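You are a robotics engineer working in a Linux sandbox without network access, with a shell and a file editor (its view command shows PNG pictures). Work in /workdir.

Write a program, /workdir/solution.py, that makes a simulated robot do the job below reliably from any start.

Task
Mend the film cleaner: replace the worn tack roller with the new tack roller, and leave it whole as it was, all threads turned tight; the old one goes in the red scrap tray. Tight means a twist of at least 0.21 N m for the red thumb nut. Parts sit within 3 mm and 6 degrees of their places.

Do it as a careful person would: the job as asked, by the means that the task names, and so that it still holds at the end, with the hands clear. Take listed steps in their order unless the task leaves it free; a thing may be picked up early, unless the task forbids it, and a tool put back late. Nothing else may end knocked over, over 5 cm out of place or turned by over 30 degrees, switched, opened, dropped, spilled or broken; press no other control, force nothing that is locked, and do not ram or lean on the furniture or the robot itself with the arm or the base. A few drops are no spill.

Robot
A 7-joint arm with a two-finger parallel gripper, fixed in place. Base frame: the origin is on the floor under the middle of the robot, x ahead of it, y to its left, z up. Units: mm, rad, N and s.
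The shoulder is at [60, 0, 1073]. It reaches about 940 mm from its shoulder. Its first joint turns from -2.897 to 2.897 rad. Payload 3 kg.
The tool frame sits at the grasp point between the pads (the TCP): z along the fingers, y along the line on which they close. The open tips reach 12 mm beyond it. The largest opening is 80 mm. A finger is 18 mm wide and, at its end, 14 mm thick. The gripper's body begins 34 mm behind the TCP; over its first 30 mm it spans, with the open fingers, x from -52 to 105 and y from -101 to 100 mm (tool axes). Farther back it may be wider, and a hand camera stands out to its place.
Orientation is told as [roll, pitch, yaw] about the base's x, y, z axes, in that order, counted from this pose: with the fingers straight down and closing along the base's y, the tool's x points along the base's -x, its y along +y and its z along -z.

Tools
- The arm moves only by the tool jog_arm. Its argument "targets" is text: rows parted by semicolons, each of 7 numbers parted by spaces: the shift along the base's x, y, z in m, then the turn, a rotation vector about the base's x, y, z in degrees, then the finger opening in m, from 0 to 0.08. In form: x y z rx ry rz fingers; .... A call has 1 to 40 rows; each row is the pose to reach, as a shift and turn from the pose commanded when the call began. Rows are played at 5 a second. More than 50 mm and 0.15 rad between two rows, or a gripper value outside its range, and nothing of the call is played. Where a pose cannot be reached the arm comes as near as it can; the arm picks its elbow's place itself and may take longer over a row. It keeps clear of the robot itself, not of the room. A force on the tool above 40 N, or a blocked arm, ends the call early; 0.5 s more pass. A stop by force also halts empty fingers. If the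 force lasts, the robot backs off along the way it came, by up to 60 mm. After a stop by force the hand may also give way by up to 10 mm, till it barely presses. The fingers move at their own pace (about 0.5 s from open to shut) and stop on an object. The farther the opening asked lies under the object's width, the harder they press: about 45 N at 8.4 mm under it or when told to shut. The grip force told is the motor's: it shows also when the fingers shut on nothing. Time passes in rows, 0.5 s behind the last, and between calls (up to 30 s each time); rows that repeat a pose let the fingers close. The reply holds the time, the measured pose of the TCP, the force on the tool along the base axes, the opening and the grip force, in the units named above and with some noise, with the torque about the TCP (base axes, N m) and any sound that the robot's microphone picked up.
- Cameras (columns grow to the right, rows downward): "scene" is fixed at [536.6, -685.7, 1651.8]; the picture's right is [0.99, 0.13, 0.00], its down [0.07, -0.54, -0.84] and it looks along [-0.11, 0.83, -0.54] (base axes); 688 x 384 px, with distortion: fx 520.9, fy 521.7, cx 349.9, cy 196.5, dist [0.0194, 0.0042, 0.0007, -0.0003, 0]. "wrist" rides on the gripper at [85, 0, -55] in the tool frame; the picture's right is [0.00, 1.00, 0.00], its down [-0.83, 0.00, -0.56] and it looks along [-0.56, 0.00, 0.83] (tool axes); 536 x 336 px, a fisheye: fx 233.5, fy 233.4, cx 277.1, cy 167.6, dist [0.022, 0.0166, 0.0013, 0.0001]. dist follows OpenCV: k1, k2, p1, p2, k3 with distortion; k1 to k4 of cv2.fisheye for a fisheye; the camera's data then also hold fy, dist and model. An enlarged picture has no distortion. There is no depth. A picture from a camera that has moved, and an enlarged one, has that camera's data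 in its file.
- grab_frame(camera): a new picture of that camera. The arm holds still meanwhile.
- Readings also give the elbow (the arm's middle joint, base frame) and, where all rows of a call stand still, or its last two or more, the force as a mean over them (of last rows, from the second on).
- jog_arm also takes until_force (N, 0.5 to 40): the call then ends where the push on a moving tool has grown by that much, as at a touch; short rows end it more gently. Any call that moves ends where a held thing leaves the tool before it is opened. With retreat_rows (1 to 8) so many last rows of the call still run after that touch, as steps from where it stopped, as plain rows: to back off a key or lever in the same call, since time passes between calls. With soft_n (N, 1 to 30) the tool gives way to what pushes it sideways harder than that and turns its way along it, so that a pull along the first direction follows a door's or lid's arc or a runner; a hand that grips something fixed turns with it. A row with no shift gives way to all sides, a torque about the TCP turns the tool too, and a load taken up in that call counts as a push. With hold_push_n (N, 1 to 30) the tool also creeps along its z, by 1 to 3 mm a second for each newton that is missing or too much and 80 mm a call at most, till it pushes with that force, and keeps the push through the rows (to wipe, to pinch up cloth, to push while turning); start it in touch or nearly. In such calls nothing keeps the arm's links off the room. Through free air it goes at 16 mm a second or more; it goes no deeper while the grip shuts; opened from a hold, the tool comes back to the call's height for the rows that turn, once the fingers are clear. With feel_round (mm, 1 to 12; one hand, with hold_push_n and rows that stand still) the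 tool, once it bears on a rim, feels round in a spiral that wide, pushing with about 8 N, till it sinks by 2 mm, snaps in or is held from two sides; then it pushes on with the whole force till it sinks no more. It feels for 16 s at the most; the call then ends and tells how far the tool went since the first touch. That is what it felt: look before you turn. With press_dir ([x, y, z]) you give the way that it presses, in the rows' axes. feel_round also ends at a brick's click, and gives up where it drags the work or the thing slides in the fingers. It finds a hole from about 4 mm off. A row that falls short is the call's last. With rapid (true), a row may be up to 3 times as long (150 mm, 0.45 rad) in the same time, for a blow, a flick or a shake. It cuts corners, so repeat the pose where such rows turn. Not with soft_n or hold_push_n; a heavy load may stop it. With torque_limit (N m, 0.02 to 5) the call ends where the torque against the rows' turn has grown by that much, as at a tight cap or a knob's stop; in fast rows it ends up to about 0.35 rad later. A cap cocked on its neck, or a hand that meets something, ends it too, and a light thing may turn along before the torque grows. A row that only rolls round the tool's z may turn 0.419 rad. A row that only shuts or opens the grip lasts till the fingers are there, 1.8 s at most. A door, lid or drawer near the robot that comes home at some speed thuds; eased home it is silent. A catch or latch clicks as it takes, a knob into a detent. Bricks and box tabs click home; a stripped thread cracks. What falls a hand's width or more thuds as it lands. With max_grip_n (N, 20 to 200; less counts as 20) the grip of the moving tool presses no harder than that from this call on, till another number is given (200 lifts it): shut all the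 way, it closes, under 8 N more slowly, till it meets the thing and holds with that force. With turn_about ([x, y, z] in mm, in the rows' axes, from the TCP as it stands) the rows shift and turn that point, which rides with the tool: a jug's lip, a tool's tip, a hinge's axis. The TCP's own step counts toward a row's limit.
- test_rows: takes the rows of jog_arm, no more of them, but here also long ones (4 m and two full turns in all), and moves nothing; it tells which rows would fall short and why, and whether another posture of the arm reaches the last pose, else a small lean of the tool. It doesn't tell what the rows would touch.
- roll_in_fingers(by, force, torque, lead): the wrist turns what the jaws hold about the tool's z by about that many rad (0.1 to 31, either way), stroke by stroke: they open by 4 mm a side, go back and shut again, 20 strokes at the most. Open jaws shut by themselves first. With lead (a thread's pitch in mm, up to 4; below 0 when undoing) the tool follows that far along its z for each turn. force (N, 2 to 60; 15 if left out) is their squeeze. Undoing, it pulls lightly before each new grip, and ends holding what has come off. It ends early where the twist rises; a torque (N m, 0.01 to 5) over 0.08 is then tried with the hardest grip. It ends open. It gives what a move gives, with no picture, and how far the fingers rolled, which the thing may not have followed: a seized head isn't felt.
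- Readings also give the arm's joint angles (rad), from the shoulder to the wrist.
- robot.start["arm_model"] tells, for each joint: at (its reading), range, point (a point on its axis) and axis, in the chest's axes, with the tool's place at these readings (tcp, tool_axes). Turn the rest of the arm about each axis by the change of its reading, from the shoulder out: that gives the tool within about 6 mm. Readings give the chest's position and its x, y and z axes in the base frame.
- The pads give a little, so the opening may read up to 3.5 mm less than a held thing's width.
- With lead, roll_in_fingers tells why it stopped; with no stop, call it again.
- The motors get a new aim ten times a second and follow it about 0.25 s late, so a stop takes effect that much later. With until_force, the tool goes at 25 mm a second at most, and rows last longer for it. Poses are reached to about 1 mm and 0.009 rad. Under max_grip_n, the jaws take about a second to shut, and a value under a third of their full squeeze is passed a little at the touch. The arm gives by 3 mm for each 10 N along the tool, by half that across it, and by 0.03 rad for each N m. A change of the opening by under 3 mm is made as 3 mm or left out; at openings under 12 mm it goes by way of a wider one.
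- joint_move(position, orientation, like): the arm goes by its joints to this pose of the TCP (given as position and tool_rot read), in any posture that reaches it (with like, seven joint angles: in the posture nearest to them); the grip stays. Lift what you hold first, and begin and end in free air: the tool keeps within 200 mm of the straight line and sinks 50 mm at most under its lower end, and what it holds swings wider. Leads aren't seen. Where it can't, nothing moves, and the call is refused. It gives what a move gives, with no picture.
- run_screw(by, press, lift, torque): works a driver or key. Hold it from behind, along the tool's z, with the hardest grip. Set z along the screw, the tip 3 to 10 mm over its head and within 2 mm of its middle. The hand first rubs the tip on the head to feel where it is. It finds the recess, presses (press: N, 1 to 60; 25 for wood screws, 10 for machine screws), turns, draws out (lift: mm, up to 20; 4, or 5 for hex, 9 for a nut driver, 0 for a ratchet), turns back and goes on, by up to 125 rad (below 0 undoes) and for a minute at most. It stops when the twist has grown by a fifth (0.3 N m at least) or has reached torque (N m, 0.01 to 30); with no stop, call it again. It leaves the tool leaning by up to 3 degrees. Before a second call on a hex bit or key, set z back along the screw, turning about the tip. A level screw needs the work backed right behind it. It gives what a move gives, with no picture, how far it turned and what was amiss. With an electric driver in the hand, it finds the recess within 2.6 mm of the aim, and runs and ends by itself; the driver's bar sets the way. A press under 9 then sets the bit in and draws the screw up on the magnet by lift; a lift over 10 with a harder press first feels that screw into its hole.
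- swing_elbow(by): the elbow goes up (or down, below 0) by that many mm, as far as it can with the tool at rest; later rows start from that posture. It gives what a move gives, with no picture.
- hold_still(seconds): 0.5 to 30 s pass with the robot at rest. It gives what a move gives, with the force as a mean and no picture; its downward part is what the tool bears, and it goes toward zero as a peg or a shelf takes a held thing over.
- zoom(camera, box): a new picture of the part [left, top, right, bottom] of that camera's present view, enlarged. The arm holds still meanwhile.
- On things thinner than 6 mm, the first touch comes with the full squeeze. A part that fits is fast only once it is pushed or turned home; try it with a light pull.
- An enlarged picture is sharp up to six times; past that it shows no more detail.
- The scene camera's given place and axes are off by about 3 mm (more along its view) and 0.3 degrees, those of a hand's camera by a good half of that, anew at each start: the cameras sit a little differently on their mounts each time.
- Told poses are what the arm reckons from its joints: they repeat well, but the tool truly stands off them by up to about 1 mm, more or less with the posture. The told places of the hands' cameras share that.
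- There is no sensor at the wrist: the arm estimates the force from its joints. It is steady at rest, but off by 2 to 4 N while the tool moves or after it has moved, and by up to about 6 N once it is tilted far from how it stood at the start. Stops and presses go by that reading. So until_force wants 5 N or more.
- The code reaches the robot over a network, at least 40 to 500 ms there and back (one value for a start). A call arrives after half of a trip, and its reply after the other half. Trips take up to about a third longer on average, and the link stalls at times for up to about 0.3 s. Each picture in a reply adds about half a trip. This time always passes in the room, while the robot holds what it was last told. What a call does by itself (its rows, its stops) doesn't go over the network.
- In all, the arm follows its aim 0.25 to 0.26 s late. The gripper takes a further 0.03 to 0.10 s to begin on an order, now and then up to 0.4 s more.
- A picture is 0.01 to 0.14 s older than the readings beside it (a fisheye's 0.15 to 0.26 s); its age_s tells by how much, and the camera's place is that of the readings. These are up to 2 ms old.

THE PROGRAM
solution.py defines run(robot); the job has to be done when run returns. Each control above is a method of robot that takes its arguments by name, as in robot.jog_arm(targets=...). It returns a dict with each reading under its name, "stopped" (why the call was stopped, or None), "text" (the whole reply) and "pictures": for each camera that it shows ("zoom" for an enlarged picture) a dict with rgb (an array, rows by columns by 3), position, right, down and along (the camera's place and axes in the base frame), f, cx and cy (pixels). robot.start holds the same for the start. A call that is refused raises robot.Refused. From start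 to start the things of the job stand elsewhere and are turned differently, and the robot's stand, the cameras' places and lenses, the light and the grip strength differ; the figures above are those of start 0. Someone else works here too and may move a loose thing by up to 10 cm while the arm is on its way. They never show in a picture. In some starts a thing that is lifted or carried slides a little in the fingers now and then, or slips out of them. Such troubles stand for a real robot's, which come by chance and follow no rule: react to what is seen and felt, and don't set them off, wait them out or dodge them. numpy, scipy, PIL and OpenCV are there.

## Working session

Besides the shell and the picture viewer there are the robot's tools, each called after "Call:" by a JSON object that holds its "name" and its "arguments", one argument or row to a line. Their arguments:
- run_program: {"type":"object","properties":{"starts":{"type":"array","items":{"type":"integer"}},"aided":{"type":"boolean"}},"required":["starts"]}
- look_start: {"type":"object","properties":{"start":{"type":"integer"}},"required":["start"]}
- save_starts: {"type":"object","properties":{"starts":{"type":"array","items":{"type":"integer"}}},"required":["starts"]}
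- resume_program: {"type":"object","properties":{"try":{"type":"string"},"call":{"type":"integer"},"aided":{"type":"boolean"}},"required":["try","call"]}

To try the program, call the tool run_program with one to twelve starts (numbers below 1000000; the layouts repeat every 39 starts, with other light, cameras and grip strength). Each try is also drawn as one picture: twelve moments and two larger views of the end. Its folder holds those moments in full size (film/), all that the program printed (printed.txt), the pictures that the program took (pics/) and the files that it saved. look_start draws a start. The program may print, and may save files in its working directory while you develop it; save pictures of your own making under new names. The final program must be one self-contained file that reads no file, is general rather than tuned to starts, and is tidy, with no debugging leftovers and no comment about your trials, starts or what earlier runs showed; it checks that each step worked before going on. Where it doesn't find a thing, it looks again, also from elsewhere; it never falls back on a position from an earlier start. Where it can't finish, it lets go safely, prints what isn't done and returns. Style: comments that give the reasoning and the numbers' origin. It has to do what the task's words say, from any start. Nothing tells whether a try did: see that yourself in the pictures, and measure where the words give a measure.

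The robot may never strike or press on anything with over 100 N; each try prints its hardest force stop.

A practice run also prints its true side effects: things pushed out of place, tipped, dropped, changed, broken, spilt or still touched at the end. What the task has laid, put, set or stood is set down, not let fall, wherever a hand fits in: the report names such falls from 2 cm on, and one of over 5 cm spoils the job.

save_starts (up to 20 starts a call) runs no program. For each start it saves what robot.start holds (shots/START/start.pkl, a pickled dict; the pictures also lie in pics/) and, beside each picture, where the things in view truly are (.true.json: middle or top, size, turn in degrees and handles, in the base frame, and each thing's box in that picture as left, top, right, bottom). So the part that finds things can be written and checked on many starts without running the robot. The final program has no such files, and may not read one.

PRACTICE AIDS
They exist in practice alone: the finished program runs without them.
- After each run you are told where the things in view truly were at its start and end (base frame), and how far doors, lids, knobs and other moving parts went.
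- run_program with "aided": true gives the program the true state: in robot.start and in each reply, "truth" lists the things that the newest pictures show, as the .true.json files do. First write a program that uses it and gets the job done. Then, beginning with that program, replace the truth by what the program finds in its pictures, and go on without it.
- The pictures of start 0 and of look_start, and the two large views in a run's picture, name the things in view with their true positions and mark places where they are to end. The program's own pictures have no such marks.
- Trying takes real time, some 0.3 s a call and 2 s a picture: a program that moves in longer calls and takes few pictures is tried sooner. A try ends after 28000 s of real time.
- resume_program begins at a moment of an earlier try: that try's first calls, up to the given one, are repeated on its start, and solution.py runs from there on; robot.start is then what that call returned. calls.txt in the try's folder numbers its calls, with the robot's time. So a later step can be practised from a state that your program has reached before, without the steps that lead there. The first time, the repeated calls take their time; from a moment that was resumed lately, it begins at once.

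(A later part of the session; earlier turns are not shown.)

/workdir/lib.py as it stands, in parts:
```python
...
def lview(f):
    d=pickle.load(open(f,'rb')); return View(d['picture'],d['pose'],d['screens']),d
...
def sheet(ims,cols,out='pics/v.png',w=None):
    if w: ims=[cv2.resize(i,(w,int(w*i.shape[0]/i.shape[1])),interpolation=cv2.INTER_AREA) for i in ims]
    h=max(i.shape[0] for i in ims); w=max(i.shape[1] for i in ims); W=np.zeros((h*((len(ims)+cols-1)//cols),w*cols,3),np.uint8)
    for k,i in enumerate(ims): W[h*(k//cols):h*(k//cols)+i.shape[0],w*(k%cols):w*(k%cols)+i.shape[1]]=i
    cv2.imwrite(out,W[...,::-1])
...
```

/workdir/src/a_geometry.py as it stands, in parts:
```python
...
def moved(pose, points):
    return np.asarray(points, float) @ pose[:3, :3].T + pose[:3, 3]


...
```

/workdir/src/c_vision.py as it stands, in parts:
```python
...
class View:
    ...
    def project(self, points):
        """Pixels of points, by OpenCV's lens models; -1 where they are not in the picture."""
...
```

Call:
{"name": "run_program", "arguments": {
  "starts": [0,7,22,27,31,47],
  "aided": true
}}

```text
start 0: the program ran to its end; ended at 1702 s after 405 calls; force stops 0; side effects: none; picture: runs/023_start0/film.png
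truly, at the start (base frame, mm): new tack roller middle [142.0, 724.0, 758.0], turned -160.0 degrees; white adhesive roll middle [470.0, 491.0, 837.0], turned -45.0 degrees; yellow bridge bar middle [470.0, 491.0, 862.0], turned -45.0 degrees; red thumb nut middle [391.0, 571.0, 877.0], turned -45.0 degrees; red thumb nut middle [549.0, 412.0, 877.0], turned -45.0 degrees; worn tack roller middle [470.0, 491.0, 801.0], turned -45.0 degrees; red scrap tray top [697.0, 308.0, 744.0], turned -45.0 degrees
truly, at the end (base frame, mm): new tack roller middle [470.0, 491.0, 801.0], turned 135.0 degrees; white adhesive roll middle [470.0, 492.0, 837.0], turned -45.0 degrees; yellow bridge bar middle [470.0, 493.0, 862.0], turned -45.0 degrees; red thumb nut middle [391.0, 571.0, 877.0], turned -37.0 degrees; red thumb nut middle [549.0, 412.0, 877.0], turned -15.0 degrees; worn tack roller middle [699.0, 303.0, 762.0], turned -45.0 degrees; red scrap tray top [698.0, 306.0, 744.0], turned -45.0 degrees; leaflet middle [685.0, 622.0, 873.0], turned -37.0 degrees
Done: take off the left thumb nut.
Done: take off the right thumb nut.
Done: take off the bridge bar.
Done: take off the white adhesive roll.
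Trying again: something lies where the worn tack roller was to go.
Done: lay the worn tack roller in the tray.
Done: put in the new tack roller.
Done: put in the white adhesive roll.
Done: put in the bridge bar.
Done: tighten the left thumb nut.
Done: tighten the right thumb nut.

start 7: the program ran to its end; ended at 821 s after 258 calls; force stops 0; side effects: none; picture: runs/023_start7/film.png
truly, at the start (base frame, mm): new tack roller middle [340.0, 808.0, 758.0], turned -167.0 degrees; white adhesive roll middle [541.0, 491.0, 837.0], turned -45.0 degrees; yellow bridge bar middle [541.0, 491.0, 862.0], turned -45.0 degrees; red thumb nut middle [462.0, 571.0, 877.0], turned -45.0 degrees; red thumb nut middle [620.0, 412.0, 877.0], turned -45.0 degrees; worn tack roller middle [541.0, 491.0, 801.0], turned -45.0 degrees; red scrap tray top [767.0, 308.0, 744.0], turned -45.0 degrees
truly, at the end (base frame, mm): new tack roller middle [340.0, 808.0, 758.0], turned -167.0 degrees; white adhesive roll middle [541.0, 491.0, 837.0], turned -45.0 degrees; yellow bridge bar middle [541.0, 491.0, 862.0], turned -45.0 degrees; red thumb nut middle [341.0, 607.0, 749.0], turned -11.0 degrees; red thumb nut middle [602.0, 260.0, 749.0], turned -144.0 degrees; worn tack roller middle [541.0, 491.0, 801.0], turned -45.0 degrees; red scrap tray top [767.0, 308.0, 744.0], turned -45.0 degrees
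Done: take off the left thumb nut.
Trying again: the right thumb nut is not in the fingers.
Trying again: the right thumb nut does not stay in one place.
Trying again: the right thumb nut does not stay in one place.
Trying again: the right thumb nut does not stay in one place.
Trying again: the right thumb nut does not stay in one place.
Trying again: the right thumb nut does not stay in one place.
Stopped: the right thumb nut could not be brought to its place. Not done: take off the right thumb nut; take off the bridge bar; take off the white adhesive roll; lay the worn tack roller in the tray; put in the new tack roller; put in the white adhesive roll; put in the bridge bar; tighten the left thumb nut; tighten the right thumb nut.

start 22: the program ran to its end; ended at 1534 s after 394 calls; force stops 0; side effects: none; picture: runs/023_start22/film.png
truly, at the start (base frame, mm): new tack roller middle [672.0, 444.0, 758.0], turned 42.0 degrees; white adhesive roll middle [580.0, 115.0, 837.0], turned -90.0 degrees; yellow bridge bar middle [580.0, 115.0, 862.0], turned -90.0 degrees; red thumb nut middle [580.0, 227.0, 877.0], turned -90.0 degrees; red thumb nut middle [580.0, 3.0, 877.0], turned -90.0 degrees; worn tack roller middle [580.0, 115.0, 801.0], turned -90.0 degrees; red scrap tray top [587.0, -83.0, 748.0], turned -179.0 degrees
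truly, at the end (base frame, mm): new tack roller middle [580.0, 115.0, 801.0], turned -90.0 degrees; white adhesive roll middle [580.0, 115.0, 837.0], turned -90.0 degrees; yellow bridge bar middle [580.0, 115.0, 862.0], turned -90.0 degrees; red thumb nut middle [580.0, 227.0, 877.0], turned -105.0 degrees; red thumb nut middle [580.0, 3.0, 877.0], turned 97.0 degrees; worn tack roller middle [594.0, -88.0, 766.0], turned 2.0 degrees; red scrap tray top [588.0, -83.0, 748.0], turned -178.0 degrees; red scrap tray middle [588.0, -84.0, 759.0], turned -178.0 degrees
Done: take off the left thumb nut.
Done: take off the right thumb nut.
Done: take off the bridge bar.
Done: take off the white adhesive roll.
Done: lay the worn tack roller in the tray.
Done: put in the new tack roller.
Done: put in the white adhesive roll.
Trying again: the bridge bar is not in the fingers.
Done: put in the bridge bar.
Done: tighten the left thumb nut.
Done: tighten the right thumb nut.

start 27: the program ran to its end; ended at 1096 s after 282 calls; force stops 0; side effects: none; picture: runs/023_start27/film.png
truly, at the start (base frame, mm): new tack roller middle [362.0, 753.0, 758.0], turned 103.0 degrees; white adhesive roll middle [541.0, 562.0, 837.0], turned -45.0 degrees; yellow bridge bar middle [541.0, 562.0, 862.0], turned -45.0 degrees; red thumb nut middle [462.0, 641.0, 877.0], turned -45.0 degrees; red thumb nut middle [620.0, 483.0, 877.0], turned -45.0 degrees; worn tack roller middle [541.0, 562.0, 801.0], turned -45.0 degrees; red scrap tray top [684.0, 412.0, 747.0], turned -135.0 degrees
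truly, at the end (base frame, mm): new tack roller middle [362.0, 753.0, 758.0], turned 103.0 degrees; white adhesive roll middle [733.0, 243.0, 758.0], turned -135.0 degrees; yellow bridge bar middle [212.0, 680.0, 746.0], turned -45.0 degrees; red thumb nut middle [361.0, 510.0, 749.0], turned 8.0 degrees; red thumb nut middle [467.0, 402.0, 749.0], turned -20.0 degrees; worn tack roller middle [520.0, 265.0, 758.0], turned 135.0 degrees; red scrap tray top [707.0, 441.0, 748.0], turned -135.0 degrees; red scrap tray middle [707.0, 441.0, 759.0], turned -135.0 degrees
Trying again: the left thumb nut is not in the fingers.
Done: take off the left thumb nut.
Done: take off the right thumb nut.
Done: take off the bridge bar.
Done: take off the white adhesive roll.
Trying again: the worn tack roller is not in the fingers.
Trying again: the hand has no room at the tray.
Trying again: the hand has no room at the tray.
Trying again: the hand has no room at the tray.
Trying again: the hand has no room at the tray.
Trying again: the hand has no room at the tray.
Stopped: the worn tack roller could not be brought to its place. Not done: lay the worn tack roller in the tray; put in the new tack roller; put in the white adhesive roll; put in the bridge bar; tighten the left thumb nut; tighten the right thumb nut.

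start 31: the program ran to its end; ended at 742 s after 169 calls; force stops 0; side effects: none; picture: runs/023_start31/film.png
truly, at the start (base frame, mm): new tack roller middle [478.0, 575.0, 758.0], turned -145.0 degrees; white adhesive roll middle [647.0, 456.0, 837.0], turned -45.0 degrees; yellow bridge bar middle [647.0, 456.0, 862.0], turned -45.0 degrees; red thumb nut middle [568.0, 535.0, 877.0], turned -45.0 degrees; red thumb nut middle [726.0, 377.0, 877.0], turned -45.0 degrees; worn tack roller middle [647.0, 456.0, 801.0], turned -45.0 degrees; red scrap tray top [873.0, 272.0, 744.0], turned -45.0 degrees
truly, at the end (base frame, mm): new tack roller middle [478.0, 575.0, 758.0], turned -145.0 degrees; white adhesive roll middle [351.0, 711.0, 758.0], turned -45.0 degrees; yellow bridge bar middle [583.0, 245.0, 746.0], turned -45.0 degrees; red thumb nut middle [458.0, 412.0, 749.0], turned -19.0 degrees; red thumb nut middle [710.0, 223.0, 749.0], turned 38.0 degrees; worn tack roller middle [254.0, 616.0, 758.0], turned -45.0 degrees; red scrap tray top [873.0, 272.0, 744.0], turned -45.0 degrees
Done: take off the left thumb nut.
Trying again: the right thumb nut is not in the fingers.
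Done: take off the right thumb nut.
Done: take off the bridge bar.
Done: take off the white adhesive roll.
Trying again: the hand has no room at the tray.
Trying again: the hand has no room at the tray.
Trying again: the hand has no room at the tray.
Trying again: the hand has no room at the tray.
Trying again: the hand has no room at the tray.
Trying again: the hand has no room at the tray.
Stopped: the worn tack roller could not be brought to its place. Not done: lay the worn tack roller in the tray; put in the new tack roller; put in the white adhesive roll; put in the bridge bar; tighten the left thumb nut; tighten the right thumb nut.

start 47: the program ran to its end; ended at 1519 s after 389 calls; force stops 0; side effects: none; picture: runs/023_start47/film.png
truly, at the start (base frame, mm): new tack roller middle [293.0, 495.0, 758.0], turned -77.0 degrees; white adhesive roll middle [576.0, 385.0, 837.0], turned -45.0 degrees; yellow bridge bar middle [576.0, 385.0, 862.0], turned -45.0 degrees; red thumb nut middle [497.0, 465.0, 877.0], turned -45.0 degrees; red thumb nut middle [655.0, 306.0, 877.0], turned -45.0 degrees; worn tack roller middle [576.0, 385.0, 801.0], turned -45.0 degrees; red scrap tray top [803.0, 202.0, 744.0], turned -45.0 degrees
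truly, at the end (base frame, mm): new tack roller middle [576.0, 386.0, 801.0], turned -45.0 degrees; white adhesive roll middle [576.0, 386.0, 837.0], turned -45.0 degrees; yellow bridge bar middle [576.0, 386.0, 862.0], turned -45.0 degrees; red thumb nut middle [497.0, 465.0, 877.0], turned -30.0 degrees; red thumb nut middle [655.0, 306.0, 877.0], turned 68.0 degrees; worn tack roller middle [805.0, 201.0, 762.0], turned 135.0 degrees; red scrap tray top [803.0, 201.0, 744.0], turned -45.0 degrees; leaflet middle [710.0, 612.0, 873.0], turned -56.0 degrees
Done: take off the left thumb nut.
Trying again: the right thumb nut is not in the fingers.
Done: take off the right thumb nut.
Done: take off the bridge bar.
Done: take off the white adhesive roll.
Done: lay the worn tack roller in the tray.
Done: put in the new tack roller.
Done: put in the white adhesive roll.
Trying again: the bridge bar is not in the fingers.
Trying again: the bridge bar is not in the fingers.
Done: put in the bridge bar.
Done: tighten the left thumb nut.
Done: tighten the right thumb nut.
```

```bash
cd /workdir; for s in 7 22 27 31 47; do echo "== $s"; grep -B4 -A7 "left the tool" runs/023_start$s/log.txt | grep -v "route\|get_clear\|recover\|plan_pick\|!!\| pick " | cut -c1-235; done
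```

```text
== 7
  500.3 #63  close_on right thumb nut 28.2 41.1 (111.8 0.2 159.6|r1.0 p-1.1 y117.0)
  505.2 #66  inspect True part (114.3 -5.0 161.9|r-0.0 p-0.1 y-53.7) raw (112.2 -0.5 157.9|r-0.0 p-0.1 y-53.7) 0.21 hold [-5.3  1.1 12.6] tool (112.1 -0.1 174.5|r1.0 p-1.0 y117.0) ['T(-222 -59 9 y34 t0)', 'T(113 -0 165 y161 t3)']
  505.2 #66 park right thumb nut
  505.2 #67  > jog_arm {} stopped in row 32: the held thing left the tool ['heard: thud'] [-0.3, -1.6, -0.1] 0.0  z 841.0 j3,7 [0.473, -1.393]  513.1
  520.7 #71   fit_lying (206.9 -120.4 8.6|r0.0 p0.0 y-0.1) 0.99
  520.7 #71  spot right thumb nut True (206.9 -120.4 8.6|r0.0 p0.0 y179.9) 0.99 ['T(-222 -59 9 y34 t0)', 'T(207 -121 9 y-99 t180)']
== 22
  914.2 #286  close_on bridge bar 39.7 43.6 (-181.2 -180.3 15.0|r0.1 p0.0 y-0.3)
  916.0 #287 put_in bridge bar
  916.0 #287  line_up bridge bar (0.0 -0.0 149.0|r0.0 p0.0 y0.0)
  916.0 #288   > jog_arm {} stopped in row 5: the held thing left the tool [] [-0.3, 0.2, -0.4] 0.0  z 869.3 j3,7 [0.714, -0.714]  917.6
  921.1 #290  > swing_elbow {'by': 100}  ['out of reach, approached as far as the arm can: row 1'] [0.4, 0.0, 0.2] 0.0  z 940.0 j3,7 [0.744, -0.93] t: 922.1 922.1
  924.6 #293   fit_lying (-209.7 -179.1 5.4|r0.0 p0.0 y-0.2) 1.0
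== 27
  290.1 #46  close_on left thumb nut 28.6 39.4 (-111.8 0.5 155.7|r0.9 p-0.6 y126.5)
  295.6 #49  inspect True part (-108.6 -4.3 161.7|r0.0 p0.0 y-32.1) raw (-111.0 0.6 158.3|r0.0 p0.0 y-32.1) 0.19 hold [-5.   2.1  8.9] tool (-111.8 0.2 170.6|r0.9 p-0.6 y126.5) ['T(-112 0 165 y169 t2)', 'T(112 0 137 y0 t0)']
  295.6 #49 park left thumb nut
  295.6 #50  > jog_arm {} stopped in row 38: the held thing left the tool [] [-0.5, 3.3, -0.2] 0.0  z 789.3 j3,7 [0.328, -0.639]  305.4
  316.0 #54   fit_lying (-94.1 -166.0 8.4|r0.0 p0.0 y1.7) 1.0
  316.0 #54  spot left thumb nut True (-94.1 -166.0 8.4|r0.0 p0.0 y-178.3) 1.0 ['T(-94 -166 9 y22 t0)', 'T(112 0 137 y0 t0)']
--
  894.0 #214   settle (174.6 -209.1 48.7|r0.0 p-25.1 y0.3) want (174.1 -208.9 48.4|r0.0 p-25.0 y0.4) j3 0.058
  900.3 #216   close_on worn tack roller 33.7 41.0 (173.8 -208.9 17.6|r0.0 p-25.1 y0.4)
  902.4 #217  plan_scrapping (222.7 3.5 23.9|r-5.3 p-0.5 y87.2) (220.3 -46.7 22.7|r-5.9 p-25.5 y89.7)
  902.4 #218  > jog_arm {} stopped in row 6: the held thing left the tool [] [-0.6, 4.8, -0.6] 0.0  z 879.1 j3,7 [0.134, -1.087]  904.6
  911.7 #222   fit_lying (194.9 -125.8 18.6|r0.0 p0.0 y1.6) 0.69
  911.7 #222  spot worn tack roller True (194.9 -125.8 18.6|r0.0 p0.0 y1.6) 0.69 ['T(195 -126 18 y182 t90)']
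== 31
  513.6 #67  close_on right thumb nut 29.4 39.1 (111.8 0.1 153.8|r-1.1 p0.2 y102.5)
  518.6 #70  inspect True part (112.4 -5.0 162.3|r-0.0 p-0.1 y-60.5) raw (109.9 -0.6 160.1|r-0.0 p-0.1 y-60.5) 0.17 hold [-5.   1.4  6.8] tool (111.1 0.1 169.1|r-1.1 p0.3 y102.5) ['T(-103 -165 10 y26 t0)', 'T(111 -0 166 y161 t2)']
  518.6 #70 park right thumb nut
  518.6 #71  > jog_arm {} stopped in row 33: the held thing left the tool [] [-1.6, -2.1, 1.5] 0.0  z 783.2 j3,7 [0.264, -1.557]  527.0
  537.2 #75   fit_lying (201.8 -121.5 8.3|r0.0 p0.0 y3.2) 1.0
  537.2 #75  spot right thumb nut True (201.8 -121.5 8.3|r0.0 p0.0 y-176.8) 1.0 ['T(-103 -165 10 y26 t0)', 'T(202 -122 10 y23 t0)']
== 47
  511.7 #69  close_on right thumb nut 28.9 34.8 (111.6 -0.7 155.4|r0.1 p-0.8 y108.6)
  516.7 #72  inspect True part (113.4 -4.7 161.4|r0.0 p0.0 y-62.8) raw (113.1 0.5 159.3|r0.0 p0.0 y-62.8) 0.22 hold [-4.4  0.7  8.5] tool (112.0 -0.5 169.9|r0.1 p-0.8 y108.6) ['T(-256 -1 10 y35 t0)', 'T(111 0 165 y176 t1)']
  516.7 #72 park right thumb nut
  516.7 #73  > jog_arm {} stopped in row 31: the held thing left the tool ['heard: thud'] [-0.6, 1.8, 2.0] 0.0  z 822.8 j3,7 [0.478, -1.503]  524.4
  533.1 #77   fit_lying (109.7 -151.2 8.3|r0.0 p0.0 y3.2) 1.0
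  533.1 #77  spot right thumb nut True (109.7 -151.2 8.3|r0.0 p0.0 y-176.8) 1.0 ['T(-256 -1 10 y35 t0)', 'T(109 -151 10 y78 t0)']
--
  970.5 #270  close_on bridge bar 40.0 36.0 (-464.9 -28.6 14.8|r0.2 p-0.1 y-89.9)
  972.5 #271 put_in bridge bar
  972.5 #271  line_up bridge bar (0.0 0.0 149.0|r0.0 p0.0 y-0.0)
  972.5 #272   > jog_arm {} stopped in row 4: the held thing left the tool [] [-0.5, 2.2, 0.2] 0.0  z 831.8 j3,7 [0.314, 0.712]  974.2
  982.6 #276   fit_lying (-461.7 2.1 6.9|r0.0 p0.0 y89.0) 1.0
  982.6 #276  spot bridge bar True (-461.7 2.1 6.9|r0.0 p0.0 y-91.0) 1.0 ['T(-464 1 7 y-91 t0)']
--
 1000.4 #286  close_on bridge bar 40.0 35.9 (-463.2 -28.9 16.1|r-0.1 p0.1 y-91.0)
 1002.3 #287 put_in bridge bar
 1002.3 #287  line_up bridge bar (0.0 0.0 149.0|r0.0 p0.0 y-0.0)
 1002.3 #288   > jog_arm {} stopped in row 4: the held thing left the tool [] [0.0, 2.4, 0.5] 0.0  z 839.7 j3,7 [0.291, 0.719]  1004.1
 1011.9 #292   fit_lying (-462.1 0.7 7.0|r0.0 p0.0 y89.1) 1.0
 1011.9 #292  spot bridge bar True (-462.1 0.7 7.0|r0.0 p0.0 y-90.9) 1.0 ['T(-464 -0 7 y-91 t0)']
```

```bash
cd /workdir; for f in runs/02[123]_start*/log.txt; do echo -n "${f:5:12} "; awk '/close_on/{printf "%s/%s/%s ", substr($4,1,3),$(NF-5),$(NF-4)} /left the tool/{printf "**SLIP** "}' $f | sed 's/\/(.[^ ]*//g' | cut -c1-220; echo; done; grep -h -A1 "close_on.*nut" runs/023*/log.txt | grep inspect | cut -c1-190; grep -h "truly\|slip\|fell" runs/023_start47/printed.txt | head; sed -n 1,3p runs/023_start47/calls.txt | cut -c1-300
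```

```text
021_start0/l lef/42.9 lef/45.3 rig/43.5 bri/44.8 whi/45.1 wor/45.2 

021_start2/l lef/34.7 rig/35.2 bri/36.4 whi/36.9 wor/36.8 

021_start22/ lef/42.8 

021_start27/ lef/39.9 

021_start31/ lef/39.1 

021_start4/l lef/41.7 rig/41.5 bri/42.9 whi/43.1 wor/42.8 

021_start47/ lef/34.8 

021_start52/ lef/32.5 rig/32.8 

021_start7/l lef/41.0 rig/41.1 bri/42.3 whi/42.1 wor/41.9 **SLIP** 

021_start76/ lef/34.2 rig/34.6 bri/34.6 whi/34.7 

022_start0/l lef/43.9 rig/43.5 bri/44.8 whi/45.1 wor/44.9 

022_start2/l lef/35.6 rig/34.8 bri/36.2 whi/36.4 wor/35.7 

022_start22/ lef/42.4 

022_start27/ lef/39.7 rig/40.2 bri/40.7 whi/40.6 wor/41.1 wor/41.0 wor/41.4 wor/41.0 wor/41.0 wor/40.1 

022_start31/ 
022_start47/ lef/35.5 rig/35.2 bri/36.3 whi/35.4 wor/35.9 wor/36.0 

022_start52/ lef/32.8 rig/32.2 bri/33.1 whi/33.0 wor/32.8 

022_start7/l lef/41.3 rig/40.8 **SLIP** rig/42.3 bri/42.5 whi/42.2 wor/41.9 

023_start0/l lef/43.5 rig/43.6 bri/45.2 whi/44.7 wor/44.9 new/44.8 new/45.3 whi/44.9 bri/45.3 lef/45.2 rig/45.4 

023_start22/ lef/42.8 rig/42.5 bri/43.9 whi/43.8 wor/44.0 wor/44.0 new/43.6 new/43.9 whi/43.9 bri/43.6 **SLIP** bri/44.4 lef/44.0 rig/43.6 

023_start27/ lef/39.4 **SLIP** lef/41.7 rig/40.2 bri/41.1 whi/41.1 wor/41.9 wor/40.7 wor/41.0 **SLIP** wor/41.0 wor/41.7 

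023_start31/ lef/40.0 rig/39.1 **SLIP** rig/39.7 bri/40.2 whi/40.1 wor/40.1 

023_start47/ lef/34.8 rig/34.8 **SLIP** rig/35.9 bri/36.3 whi/35.3 wor/35.9 new/35.6 whi/35.7 bri/36.0 **SLIP** bri/35.9 **SLIP** bri/36.3 lef/35.8 rig/35.8 

023_start7/l lef/40.8 rig/41.1 **SLIP** 

  288.1 #56  inspect True part (-108.5 -3.0 161.7|r0.0 p0.0 y-30.1) raw (-111.9 0.6 159.1|r0.0 p0.0 y-30.1) 0.05 hold [-4.2  0.6  9.2] tool (-111.9 -0.4 170.9|r-0.7 p0.0 y140.6) ['T(-112 0 1
  515.0 #75  inspect False part (111.5 -0.6 157.9|r0.0 p0.0 y-49.9) raw (111.0 -0.7 159.8|r0.0 p0.0 y-49.9) 0.08 hold [-0.2 -0.  11.9] tool (111.4 -0.5 169.8|r-0.2 p-0.4 y121.3) ['T(-240 -60
  270.2 #46  inspect False part (-112.4 -0.6 158.5|r0.0 p0.0 y-21.4) raw (-112.1 0.1 157.1|r0.0 p0.0 y-21.4) 0.23 hold [ 0.5  0.1 12.1] tool (-111.9 -0.7 170.6|r0.5 p-0.7 y159.7) ['T(-112 -0
  480.6 #67  inspect True part (115.4 -3.1 161.4|r0.0 p0.0 y-44.6) raw (112.3 1.0 159.3|r0.0 p0.0 y-44.6) 0.24 hold [-4.3 -0.1  9.7] tool (112.2 -0.1 171.1|r-0.2 p0.3 y136.0) ['T(-239 -75 9 
  295.6 #49  inspect True part (-108.6 -4.3 161.7|r0.0 p0.0 y-32.1) raw (-111.0 0.6 158.3|r0.0 p0.0 y-32.1) 0.19 hold [-5.   2.1  8.9] tool (-111.8 0.2 170.6|r0.9 p-0.6 y126.5) ['T(-112 0 16
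  572.4 #87  inspect True part (113.0 -5.3 161.6|r0.0 p0.0 y-49.3) raw (110.8 -1.1 160.7|r0.0 p0.0 y-49.3) 0.24 hold [-4.9  1.7  8.2] tool (111.1 -0.4 169.8|r0.0 p0.3 y111.2) ['T(-91 -164 9 
  280.7 #47  inspect True part (-110.7 -4.8 161.4|r0.0 p0.0 y-43.5) raw (-112.3 -0.0 159.7|r0.0 p0.0 y-43.5) 0.2 hold [-4.3  1.4  6.8] tool (-112.9 -0.8 168.2|r-0.6 p-0.8 y117.7) ['T(-113 -1
  518.6 #70  inspect True part (112.4 -5.0 162.3|r-0.0 p-0.1 y-60.5) raw (109.9 -0.6 160.1|r-0.0 p-0.1 y-60.5) 0.17 hold [-5.   1.4  6.8] tool (111.1 0.1 169.1|r-1.1 p0.3 y102.5) ['T(-103 -1
  282.8 #51  inspect False part (-111.8 -0.5 158.1|r0.0 p0.0 y-43.3) raw (-111.5 0.1 157.4|r0.0 p0.0 y-43.3) 0.25 hold [-0.8  0.  11.1] tool (-112.4 0.1 169.2|r-0.5 p0.0 y127.2) ['T(-113 -0 
  516.7 #72  inspect True part (113.4 -4.7 161.4|r0.0 p0.0 y-62.8) raw (113.1 0.5 159.3|r0.0 p0.0 y-62.8) 0.22 hold [-4.4  0.7  8.5] tool (112.0 -0.5 169.9|r0.1 p-0.8 y108.6) ['T(-256 -1 10 
  278.0 #47  inspect True part (-108.1 -3.4 161.5|r0.0 p0.0 y-35.2) raw (-112.4 -0.4 158.1|r0.0 p0.0 y-35.2) 0.23 hold [-4.6  1.  14.2] tool (-111.3 0.1 175.6|r0.9 p-0.6 y135.5) ['T(-111 -0 
  505.2 #66  inspect True part (114.3 -5.0 161.9|r-0.0 p-0.1 y-53.7) raw (112.2 -0.5 157.9|r-0.0 p-0.1 y-53.7) 0.21 hold [-5.3  1.1 12.6] tool (112.1 -0.1 174.5|r1.0 p-1.0 y117.0) ['T(-222 -
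1 0.9 s jog_arm
2 1.1 s grab_frame
3 2.6 s hold_still
```

```bash
cd /workdir; grep -A60 "===== new" runs/023_start0/log.txt | grep -v "route\|plan_pick\|fit_lying" | cut -c1-215 | head -70
```

```text
  745.7 #173 ===== new tack roller
  745.7 #173 pick new tack roller 
  759.6 #177  spot new tack roller True (-396.9 -66.8 18.2|r0.0 p0.0 y65.6) 0.82 ['T(-397 -67 18 y-115 t0)']
  759.6 #178  > swing_elbow {'by': 100}  ['out of reach, approached as far as the arm can: row 1'] [1.0, 1.4, -1.2] 55.6  z 915.2 j3,7 [0.248, -1.6] t: 762.0 762.0
  767.0 #182  settle (-395.3 -64.6 49.4|r0.0 p-12.9 y65.5) want (-394.7 -64.6 48.7|r0.0 p-13.0 y65.4) j3 0.264
  772.6 #184  close_on new tack roller 33.4 44.8 (-394.8 -64.9 17.6|r0.1 p-12.9 y65.5)
  774.5 #185 put_in new tack roller
  774.5 #185  line_up new tack roller (0.0 0.0 136.5|r0.0 p0.0 y0.0)
  783.1 #188   inspect True part (0.0 -0.5 152.3|r-0.3 p-0.3 y0.2) raw (0.0 -0.9 152.4|r-0.1 p-0.3 y0.0) 1.0 hold [ 2.8  0.  -1. ] tool (2.8 -0.5 151.4|r-0.1 p-13.1 y0.2) ['T(0 -0 152 y180 t0)']
  787.3 #191   settle (2.7 -0.0 135.0|r0.2 p-12.8 y0.1) want (2.8 0.0 135.5|r0.1 p-12.8 y-0.0) j3 0.045
  795.0 #194   inspect True part (-0.3 0.3 126.8|r0.1 p-0.2 y0.1) raw (-0.3 -0.0 126.8|r0.2 p-0.2 y0.0) 0.97 hold [ 2.8  0.  -1. ] tool (2.5 0.3 125.8|r0.2 p-12.7 y0.1) ['T(-1 0 126 y180 t0)']
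  803.1 #197   inspect True part (0.4 -0.1 116.4|r0.0 p-0.8 y0.1) raw (0.4 -0.4 116.4|r0.2 p-0.8 y0.0) 0.8 hold [ 2.2  0.  -1.1] tool (2.6 -0.1 115.4|r0.2 p-12.8 y0.1) ['T(-1 0 116 y180 t0)']
  811.3 #200   inspect True part (-0.6 -0.0 106.7|r0.0 p-0.3 y0.1) raw (-0.9 -0.4 108.6|r-0.0 p3.7 y0.2) 0.53 hold [ 3.3  0.  -1.1] tool (2.7 -0.0 105.6|r0.2 p-12.8 y0.1) ['T(-1 0 106 y180 t1)']
  824.4 #204   inspect True part (-0.2 0.5 58.6|r0.1 p-7.8 y0.1) raw (-0.2 0.1 62.1|r0.4 p1.5 y0.0) 0.21 hold [ 3.1 -0.   0.9] tool (2.8 0.5 60.0|r0.3 p-12.7 y0.0) ['T(-1 0 61 y180 t0)']
  829.0 #208   inspect True part (-0.2 0.5 58.6|r0.1 p-8.1 y0.1) raw (-0.1 0.2 61.5|r0.0 p0.3 y0.1) 0.39 hold [ 3.  -0.   0.8] tool (2.7 0.5 59.8|r0.3 p-12.7 y0.0) ['T(-1 0 61 y180 t0)']
  833.8 #212   inspect True part (-0.1 0.5 55.1|r0.0 p-8.0 y0.1) raw (-0.1 0.1 61.4|r0.0 p0.1 y0.0) 0.45 hold [ 3.4 -0.   4. ] tool (2.7 0.5 59.6|r0.2 p-12.7 y0.0) ['T(-1 0 61 y180 t0)']
  835.8 #213  slide_in False
  847.0 #215  line_up new tack roller (0.7 0.0 136.5|r0.0 p0.0 y0.0)
  847.0 #215   park new tack roller (17.1 -677.7 -739.6|r0.0 p-13.0 y45.0)
  855.1 #218    inspect True part (241.5 -209.7 47.4|r0.1 p6.5 y-0.1) raw (241.5 -210.1 47.4|r0.2 p6.5 y-0.3) 0.93 hold [ 2.4  0.  -0.4] tool (243.9 -209.7 46.7|r0.3 p-4.8 y-0.2) ['T(241 -210 48 y180 t8)']
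  855.1 #218    set_down (240.0 -210.0 18.0|r0.0 p0.0 y0.0)
  857.0 #220     > jog_arm {'until_force': 7} stopped in row 15: FORCE [] [0.6, 0.9, -2.3] 33.4  z 756.8 j3,7 [-0.34, -1.646]  860.6
  868.6 #225    spot new tack roller True (239.3 -209.8 18.3|r0.0 p0.0 y-0.1) 0.85 ['T(239 -210 18 y180 t0)']
  868.6 #225   pick new tack roller 
  872.5 #228    spot new tack roller True (239.5 -209.7 18.7|r0.0 p0.0 y-0.2) 0.85 ['T(239 -210 18 y180 t0)']
  883.0 #236    settle (242.2 -210.8 48.2|r0.2 p-12.8 y-0.0) want (242.4 -210.5 48.5|r0.0 p-13.0 y-0.2) j3 -0.394
  888.4 #238    close_on new tack roller 33.5 45.3 (242.4 -210.5 18.1|r0.2 p-12.8 y-0.0)
  897.8 #242   inspect True part (0.7 -0.7 153.1|r-0.1 p-0.1 y0.0) raw (0.7 -1.0 153.1|r0.2 p-0.1 y-0.2) 1.0 hold [ 3.   0.  -0.3] tool (3.8 -0.7 152.8|r0.2 p-12.9 y-0.0) ['T(0 -0 152 y180 t0)']
  903.0 #246   settle (3.6 0.1 137.3|r0.2 p-12.9 y-0.0) want (3.7 0.0 136.2|r0.2 p-12.8 y-0.1) j3 -0.195
  910.8 #249   inspect True part (0.9 -0.2 127.3|r0.2 p0.5 y-0.3) raw (0.9 -0.6 127.2|r0.4 p0.5 y-0.4) 1.0 hold [ 3.   0.  -0.4] tool (3.9 -0.2 126.8|r0.4 p-12.6 y-0.4) ['T(0 -0 127 y180 t1)']
  918.9 #252   inspect True part (0.9 -0.4 117.3|r0.2 p0.1 y-0.2) raw (0.9 -0.7 117.3|r0.2 p0.1 y-0.3) 0.9 hold [ 2.8  0.  -0.4] tool (3.6 -0.4 116.9|r0.4 p-12.7 y-0.3) ['T(0 -0 117 y180 t0)']
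  927.0 #255   inspect True part (-0.4 -0.1 105.9|r0.2 p-3.1 y-0.2) raw (-0.3 -0.6 109.4|r0.2 p4.5 y-0.1) 0.47 hold [ 3.9 -0.   1. ] tool (3.4 -0.2 107.1|r0.4 p-12.7 y-0.3) ['T(0 -0 107 y180 t0)']
  940.0 #259   inspect True part (3.6 0.0 61.3|r0.2 p-0.3 y-0.2) raw (3.6 -0.3 61.3|r0.3 p-0.3 y-0.3) 0.79 hold [ 0.5  0.  -0.2] tool (4.1 0.0 61.1|r0.4 p-12.6 y-0.3) ['T(1 0 61 y180 t0)']
  940.0 #259  slide_in True
  952.7 #264  seated new tack roller True (0.8 -0.1 61.2|r0.0 p-0.1 y-0.0) 0.99 ['T(0 -0 61 y180 t0)']
  952.7 #264 ===== white adhesive roll
  952.7 #264 pick white adhesive roll 
  960.1 #267  spot white adhesive roll True (285.1 -118.6 18.4|r0.0 p0.0 y0.1) 0.77 ['T(284 -119 18 y-0 t0)']
```

```bash
cd /workdir; ls runs/023_start7/v00[6-9]*.pkl | tr '\n' ' '; cat > m2.py <<'E'
from lib import *
ims=[]
for n in (66,71,75,78,81):
    try: v,d=lview(f'runs/023_start7/v{n:04d}.pkl')
    except: continue
    q=v.project(moved(d['frame'],(207,-121,9) if n>66 else (113,0,165))).astype(int); r=70 if n in (66,78) else 36
    ims.append(cv2.resize(v.picture['rgb'][max(q[1]-r,0):q[1]+r,q[0]-r:q[0]+r],(440,440),interpolation=cv2.INTER_CUBIC))
sheet(ims,4)
E
python m2.py; grep -A14 "left the tool" runs/023_start7/log.txt | cut -c1-150 | tail -9
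```

```text
runs/023_start7/v0066.pkl runs/023_start7/v0071.pkl runs/023_start7/v0074.pkl runs/023_start7/v0077.pkl runs/023_start7/v0080.pkl runs/023_start7/v0083.pkl runs/023_start7/v0086.pkl runs/023_start7/v0089.pkl runs/023_start7/v0092.pkl runs/023_start7/v0095.pkl runs/023_start7/v0098.pkl   520.7 #71  spot right thumb nut True (206.9 -120.4 8.6|r0.0 p0.0 y179.9) 0.99 ['T(-222 -59 9 y34 t0)', 'T(207 -121 9 y-99 t180)']
  520.7 #71 pick right thumb nut 
  520.7 #71  plan_pick (206.9 -120.4 14.6|r0.0 p0.0 y-60.1) 51.2
  520.7 #71  route 3 175 (206.9 -120.4 175.0|r0.0 p-20.0 y-60.1)
  527.0 #74   fit_lying (207.0 -121.0 8.7|r0.0 p0.0 y-1.0) 1.0
  527.0 #74  spot right thumb nut True (207.0 -121.0 8.7|r0.0 p0.0 y179.0) 1.0 ['T(-222 -59 9 y34 t0)', 'T(207 -121 9 y-99 t180)']
  527.0 #74  plan_pick (207.0 -121.0 14.7|r0.0 p0.0 y-61.0) 51.2
  527.0 #74  route 3 60 (207.0 -121.0 59.7|r0.0 p0.0 y-61.0)
  531.5 #77  fit_lying (207.5 -121.6 9.8|r0.0 p0.0 y-62.6) 0.31
```

View /workdir/pics/v.png

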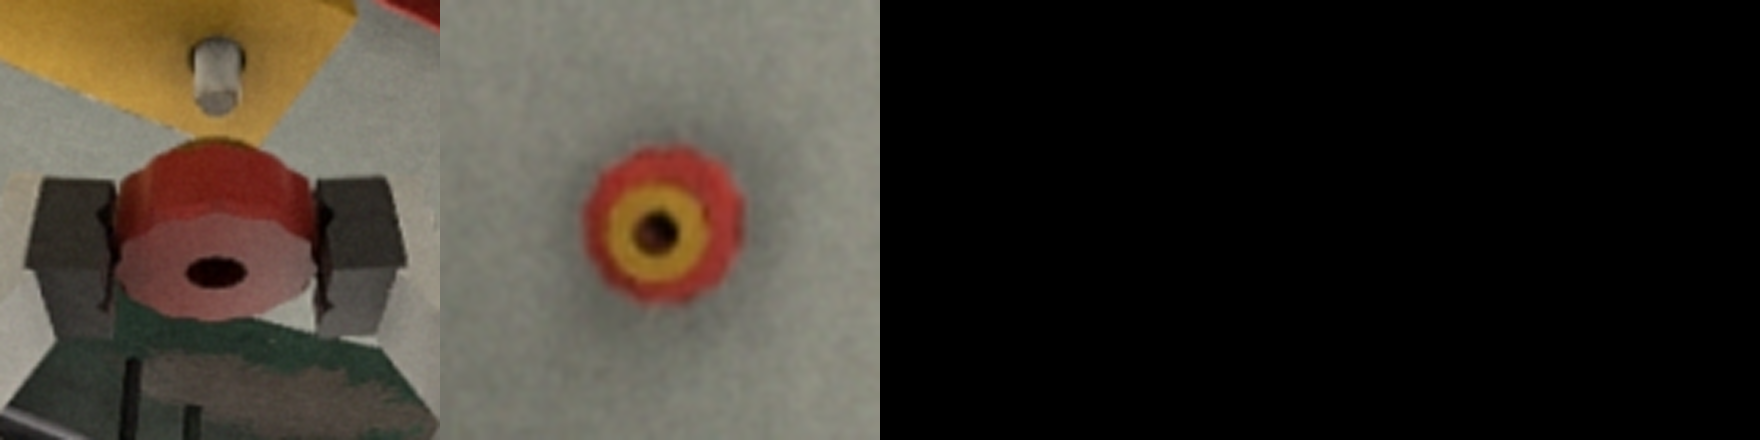

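```bash
cd /workdir && wc -l src/*.py && cat build.sh res.sh ed.py && cat src/a_geometry.py src/b_parts.py
```

```text
   95 src/a_geometry.py
   96 src/b_parts.py
  281 src/c_vision.py
  184 src/d_arm.py
  194 src/e_plan.py
  553 src/f_job.py
   79 src/z_dev.py
 1482 total
#!/bin/bash
# build.sh [final | extra files...]
cat src/[a-f]_*.py > solution.py
if [ "$1" != final ]; then cat src/z_dev.py "$@" >> solution.py; fi
python -c "import ast;ast.parse(open('solution.py').read())"
#!/bin/bash
# res.sh runs/NNN_startK CALL STEP : build a solution that goes on from a saved state
python - "$@" <<'P'
import sys,base64,zlib
run,n,step=sys.argv[1],int(sys.argv[2]),int(sys.argv[3])
b=base64.b64encode(zlib.compress(open(f'{run}/state{n:04d}.pkl','rb').read())).decode()
open('xr.py','w').write(f'''
import base64, zlib
def _prep(j):
    d = pickle.loads(zlib.decompress(base64.b64decode("{b}")))
    j.frame = d['frame']; a = j.arm; a.mount = d['mount']; a.opening = d['opening']; a.grasp = d['grasp']; a.shoulder = d['shoulder']; _S['n'] = d['n']
    for p, (pose, seat, lost, s) in zip(j.parts, d['parts']):
        p.pose, p.seat, p.lost_at = pose, seat, lost
        if s is not None: j.seats[p] = s
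        if p.name == d['held']: a.held = p
    j.bench = Bench(a, j.frame, j.parts); vars(j.bench).update(d['bench'])
Job.prepare = _prep
_steps = Job.steps
Job.steps = lambda j: _steps(j)[{step}:]
''')
P
shift 3; ./build.sh xr.py "$@"
def sub(f,a,b,n=1):
    f='/workdir/src/'+f; s=open(f).read()
    assert s.count(a)>=1, ('missing',a[:60])
    assert n==0 or s.count(a)==n, ('count',s.count(a),a[:60])
    open(f,'w').write(s.replace(a,b))
def between(f,a,b,new):
    f='/workdir/src/'+f; s=open(f).read()
    assert s.count(a)==1,('count',s.count(a),a)
    i=s.index(a); j=s.index(b,i+len(a)) if b else len(s)
    open(f,'w').write(s[:i]+new+s[j:])
import contextlib
import copy
import itertools

import cv2
import numpy as np
from scipy import ndimage
from scipy.optimize import least_squares
from scipy.spatial import ConvexHull
from scipy.spatial.transform import Rotation

# ======================================================================================
# Poses: 4 x 4 matrices, lengths in mm, angles in rad.
# ======================================================================================

UP = np.array([0.0, 0.0, 1.0])
DEG = np.pi / 180
# The tool's axes at tool_rot = 0, from the robot's description.
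FINGERS_DOWN = np.diag([-1.0, 1.0, -1.0, 1.0])


def shift(x=0.0, y=0.0, z=0.0):
    pose = np.eye(4)
    pose[:3, 3] = x, y, z
    return pose


def turn(x=0.0, y=0.0, z=0.0):
    """The turn given by a rotation vector."""
    pose = np.eye(4)
    pose[:3, :3] = cv2.Rodrigues(np.array([x, y, z], float))[0]
    return pose


def nudge(step):
    """A small change of pose: three shifts, then a rotation vector."""
    return shift(*step[:3]) @ turn(*step[3:])


def inverse(pose):
    return np.linalg.inv(pose)


def moved(pose, points):
    return np.asarray(points, float) @ pose[:3, :3].T + pose[:3, 3]


def place(pose):
    return pose[:3, 3].copy()


def rotvec(pose):
    return Rotation.from_matrix(pose[:3, :3]).as_rotvec()


def heading(pose):
    return np.arctan2(pose[1, 0], pose[0, 0])


def level(point, yaw=0.0):
    return shift(*point) @ turn(z=yaw)


def at_height(pose, z):
    return shift(z=z - pose[2, 3]) @ pose


def raised(pose, by):
    return shift(z=by) @ pose


def tilt(pose):
    """The angle between a pose's z and straight up."""
    return np.arccos(np.clip(pose[2, 2], -1, 1))


def unit(vectors):
    return vectors / np.maximum(np.linalg.norm(vectors, axis=-1, keepdims=True), 1e-9)


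def box_distance(points, low, high):
    """Distance from points to a box along the axes; below 0 inside it."""
    out = np.maximum(np.asarray(low) - points, points - np.asarray(high))
    return np.linalg.norm(np.maximum(out, 0), axis=-1) + np.minimum(out.max(axis=-1), 0)


def box_between(eye, points, low, high):
    """Which of the points the box hides from the eye (the slab test)."""
    way = points - eye
    way = np.where(np.abs(way) < 1e-9, 1e-9, way)
    a, b = (np.asarray(low) - eye) / way, (np.asarray(high) - eye) / way
    enter, leave = np.minimum(a, b).max(axis=-1), np.maximum(a, b).min(axis=-1)
    return (enter < leave) & (enter < 1) & (leave > 0)


# ======================================================================================
# The parts. Sizes are measured from pictures of them. A part's frame lies in its middle,
# x along its length, z up.
# ======================================================================================


class Solid:
    """A convex piece of a part, with the hue that sets it off. A hole is a flat disc.

    `cover` is a box inside it: what lies behind that is hidden for sure.
    """

    def __init__(self, corners, hue, hole=False):
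        self.corners, self.hue, self.hole = corners, hue, hole
        self.middle = (corners.min(axis=0) + corners.max(axis=0)) / 2
        self.cover = corners.min(axis=0) + 1.2, corners.max(axis=0) - 1.2

    def shifted(self, *step):
        return Solid(self.corners + step, self.hue, self.hole)


def slab(half, rounding):
    """Corners of a box whose edges are rounded."""
    signs = np.array(list(itertools.product((-1, 1), repeat=3)))
    arc = unit(np.array(list(itertools.product((0, 1), repeat=3))[1:], float))
    return (signs[:, None] * (np.subtract(half, rounding) + rounding * arc)).reshape(-1, 3)


def lathe(*rings):
    """Corners of a round body about z, from pairs of radius and height."""
    a = np.linspace(0, 2 * np.pi, 48, endpoint=False)
    return np.vstack([np.c_[r * np.cos(a), r * np.sin(a), np.full(48, z)] for r, z in rings])


def basin(*rims):
    """Corners of a tray, from each rim's half length, half width, corner radius and height."""
    rings = [(lathe((r, z)), (x - r, y - r, 0)) for x, y, r, z in rims]
    return np.vstack([ring + np.sign(ring + 1e-6) * half for ring, half in rings])


class Part:
    """A loose thing: its looks, and where it was last known to be (base frame).

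    `marks` are its patches of colour seen from above, as colour, x, half length and half
    width. `width` is what the jaws read on it.
    """

    def __init__(self, name, kind, half, width, solids, marks):
        self.name, self.kind, self.half, self.width = name, kind, np.array(half, float), width
        self.solids, self.marks = solids, marks
        self.pose = None
        self.seat = None  # its place in the machine, while it is there
        self.lost_at = None  # where it slipped from the fingers


def roller(name, colour, hue, block_hue="dark"):
    """A drum of 34 mm between two black bearing blocks of 36 x 36 x 12 mm."""
    drum = Solid(lathe((16.3, -74.8), (17, -74.1), (17, 74.1), (16.3, 74.8))[:, ::-1], hue)
    # The gaps at the drum's ends are as black as the blocks: no edge of a block shows there.
    drum.cover = (-79, -15.8, -15.8), (79, 15.8, 15.8)
    block = Solid(slab((6, 18, 18), 1.6), block_hue)
    return Part(name, "roller", (91, 18, 18), 33.5, [drum, block.shifted(-83, 0, 0), block.shifted(83, 0, 0)],
                [(colour, 0, 65, 13), ("dark", -84, 6, 15), ("dark", 84, 6, 15)])


def thumb_nut(name):
    """Only the red head shows: 12 lobes of mean radius 14.65 mm around a hole of 8.2 mm."""
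    head = Solid(lathe((13.25, -2.9), (14.65, -1.5), (14.65, 7.1), (13.25, 8.5)), "red")
    return Part(name, "nut", (15, 15, 8.5), 29.2, [head, Solid(lathe((4.1, 8.5)), "any", True)], [("red", 0, 11, 11)])


def bridge_bar():
    hole = Solid(lathe((4.7, 0)), "yellow", True)
    return Part("bridge bar", "bar", (130, 20, 6), 39.8,
                [Solid(slab((130, 20, 6), 1.1), "yellow"), hole.shifted(-STUD, 0, 5), hole.shifted(STUD, 0, 5)],
                [("yellow", 0, 128, 18)])


def scrap_tray():
    shell = Solid(basin((111, 51, 8, -15), (115, 55, 10, 13), (115, 55, 10, 15)), "red")
    return Part("scrap tray", "tray", (115, 55, 15), None, [shell], [("red", 0, 112, 52)])


# The machine's frame lies on the table under the middle of the rollers, x along them and y
# away from the robot. Heights of the parts' middles when they are in place:
TACK_SEAT, ROLL_SEAT, BAR_SEAT, NUT_SEAT = 61.0, 97.0, 121.8, 136.5
STUD, STUD_TOP, POST_TOP = 112.0, 140.0, 115.5
THREAD_PITCH, THREAD_LENGTH = 1.25, 7.0  # the studs are M8; a nut runs 7 mm on them
# The top of the whole machine, by which it is found.
MACHINE_TOP = [bridge_bar().solids[0].shifted(0, 0, BAR_SEAT)] + [
    solid.shifted(x, 0, NUT_SEAT) for x in (-STUD, STUD) for solid in thumb_nut("").solids]
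# Base with its lugs, feed plates, and the posts with all that goes between and onto them.
MACHINE_BOXES = [((-137, -77, 0), (137, 77, 26)), ((-155, -12, 0), (155, 12, 12)),
                 ((-77, -82, 0), (77, 82, 47)), ((-131, -33, 0), (131, 33, 146))]
```

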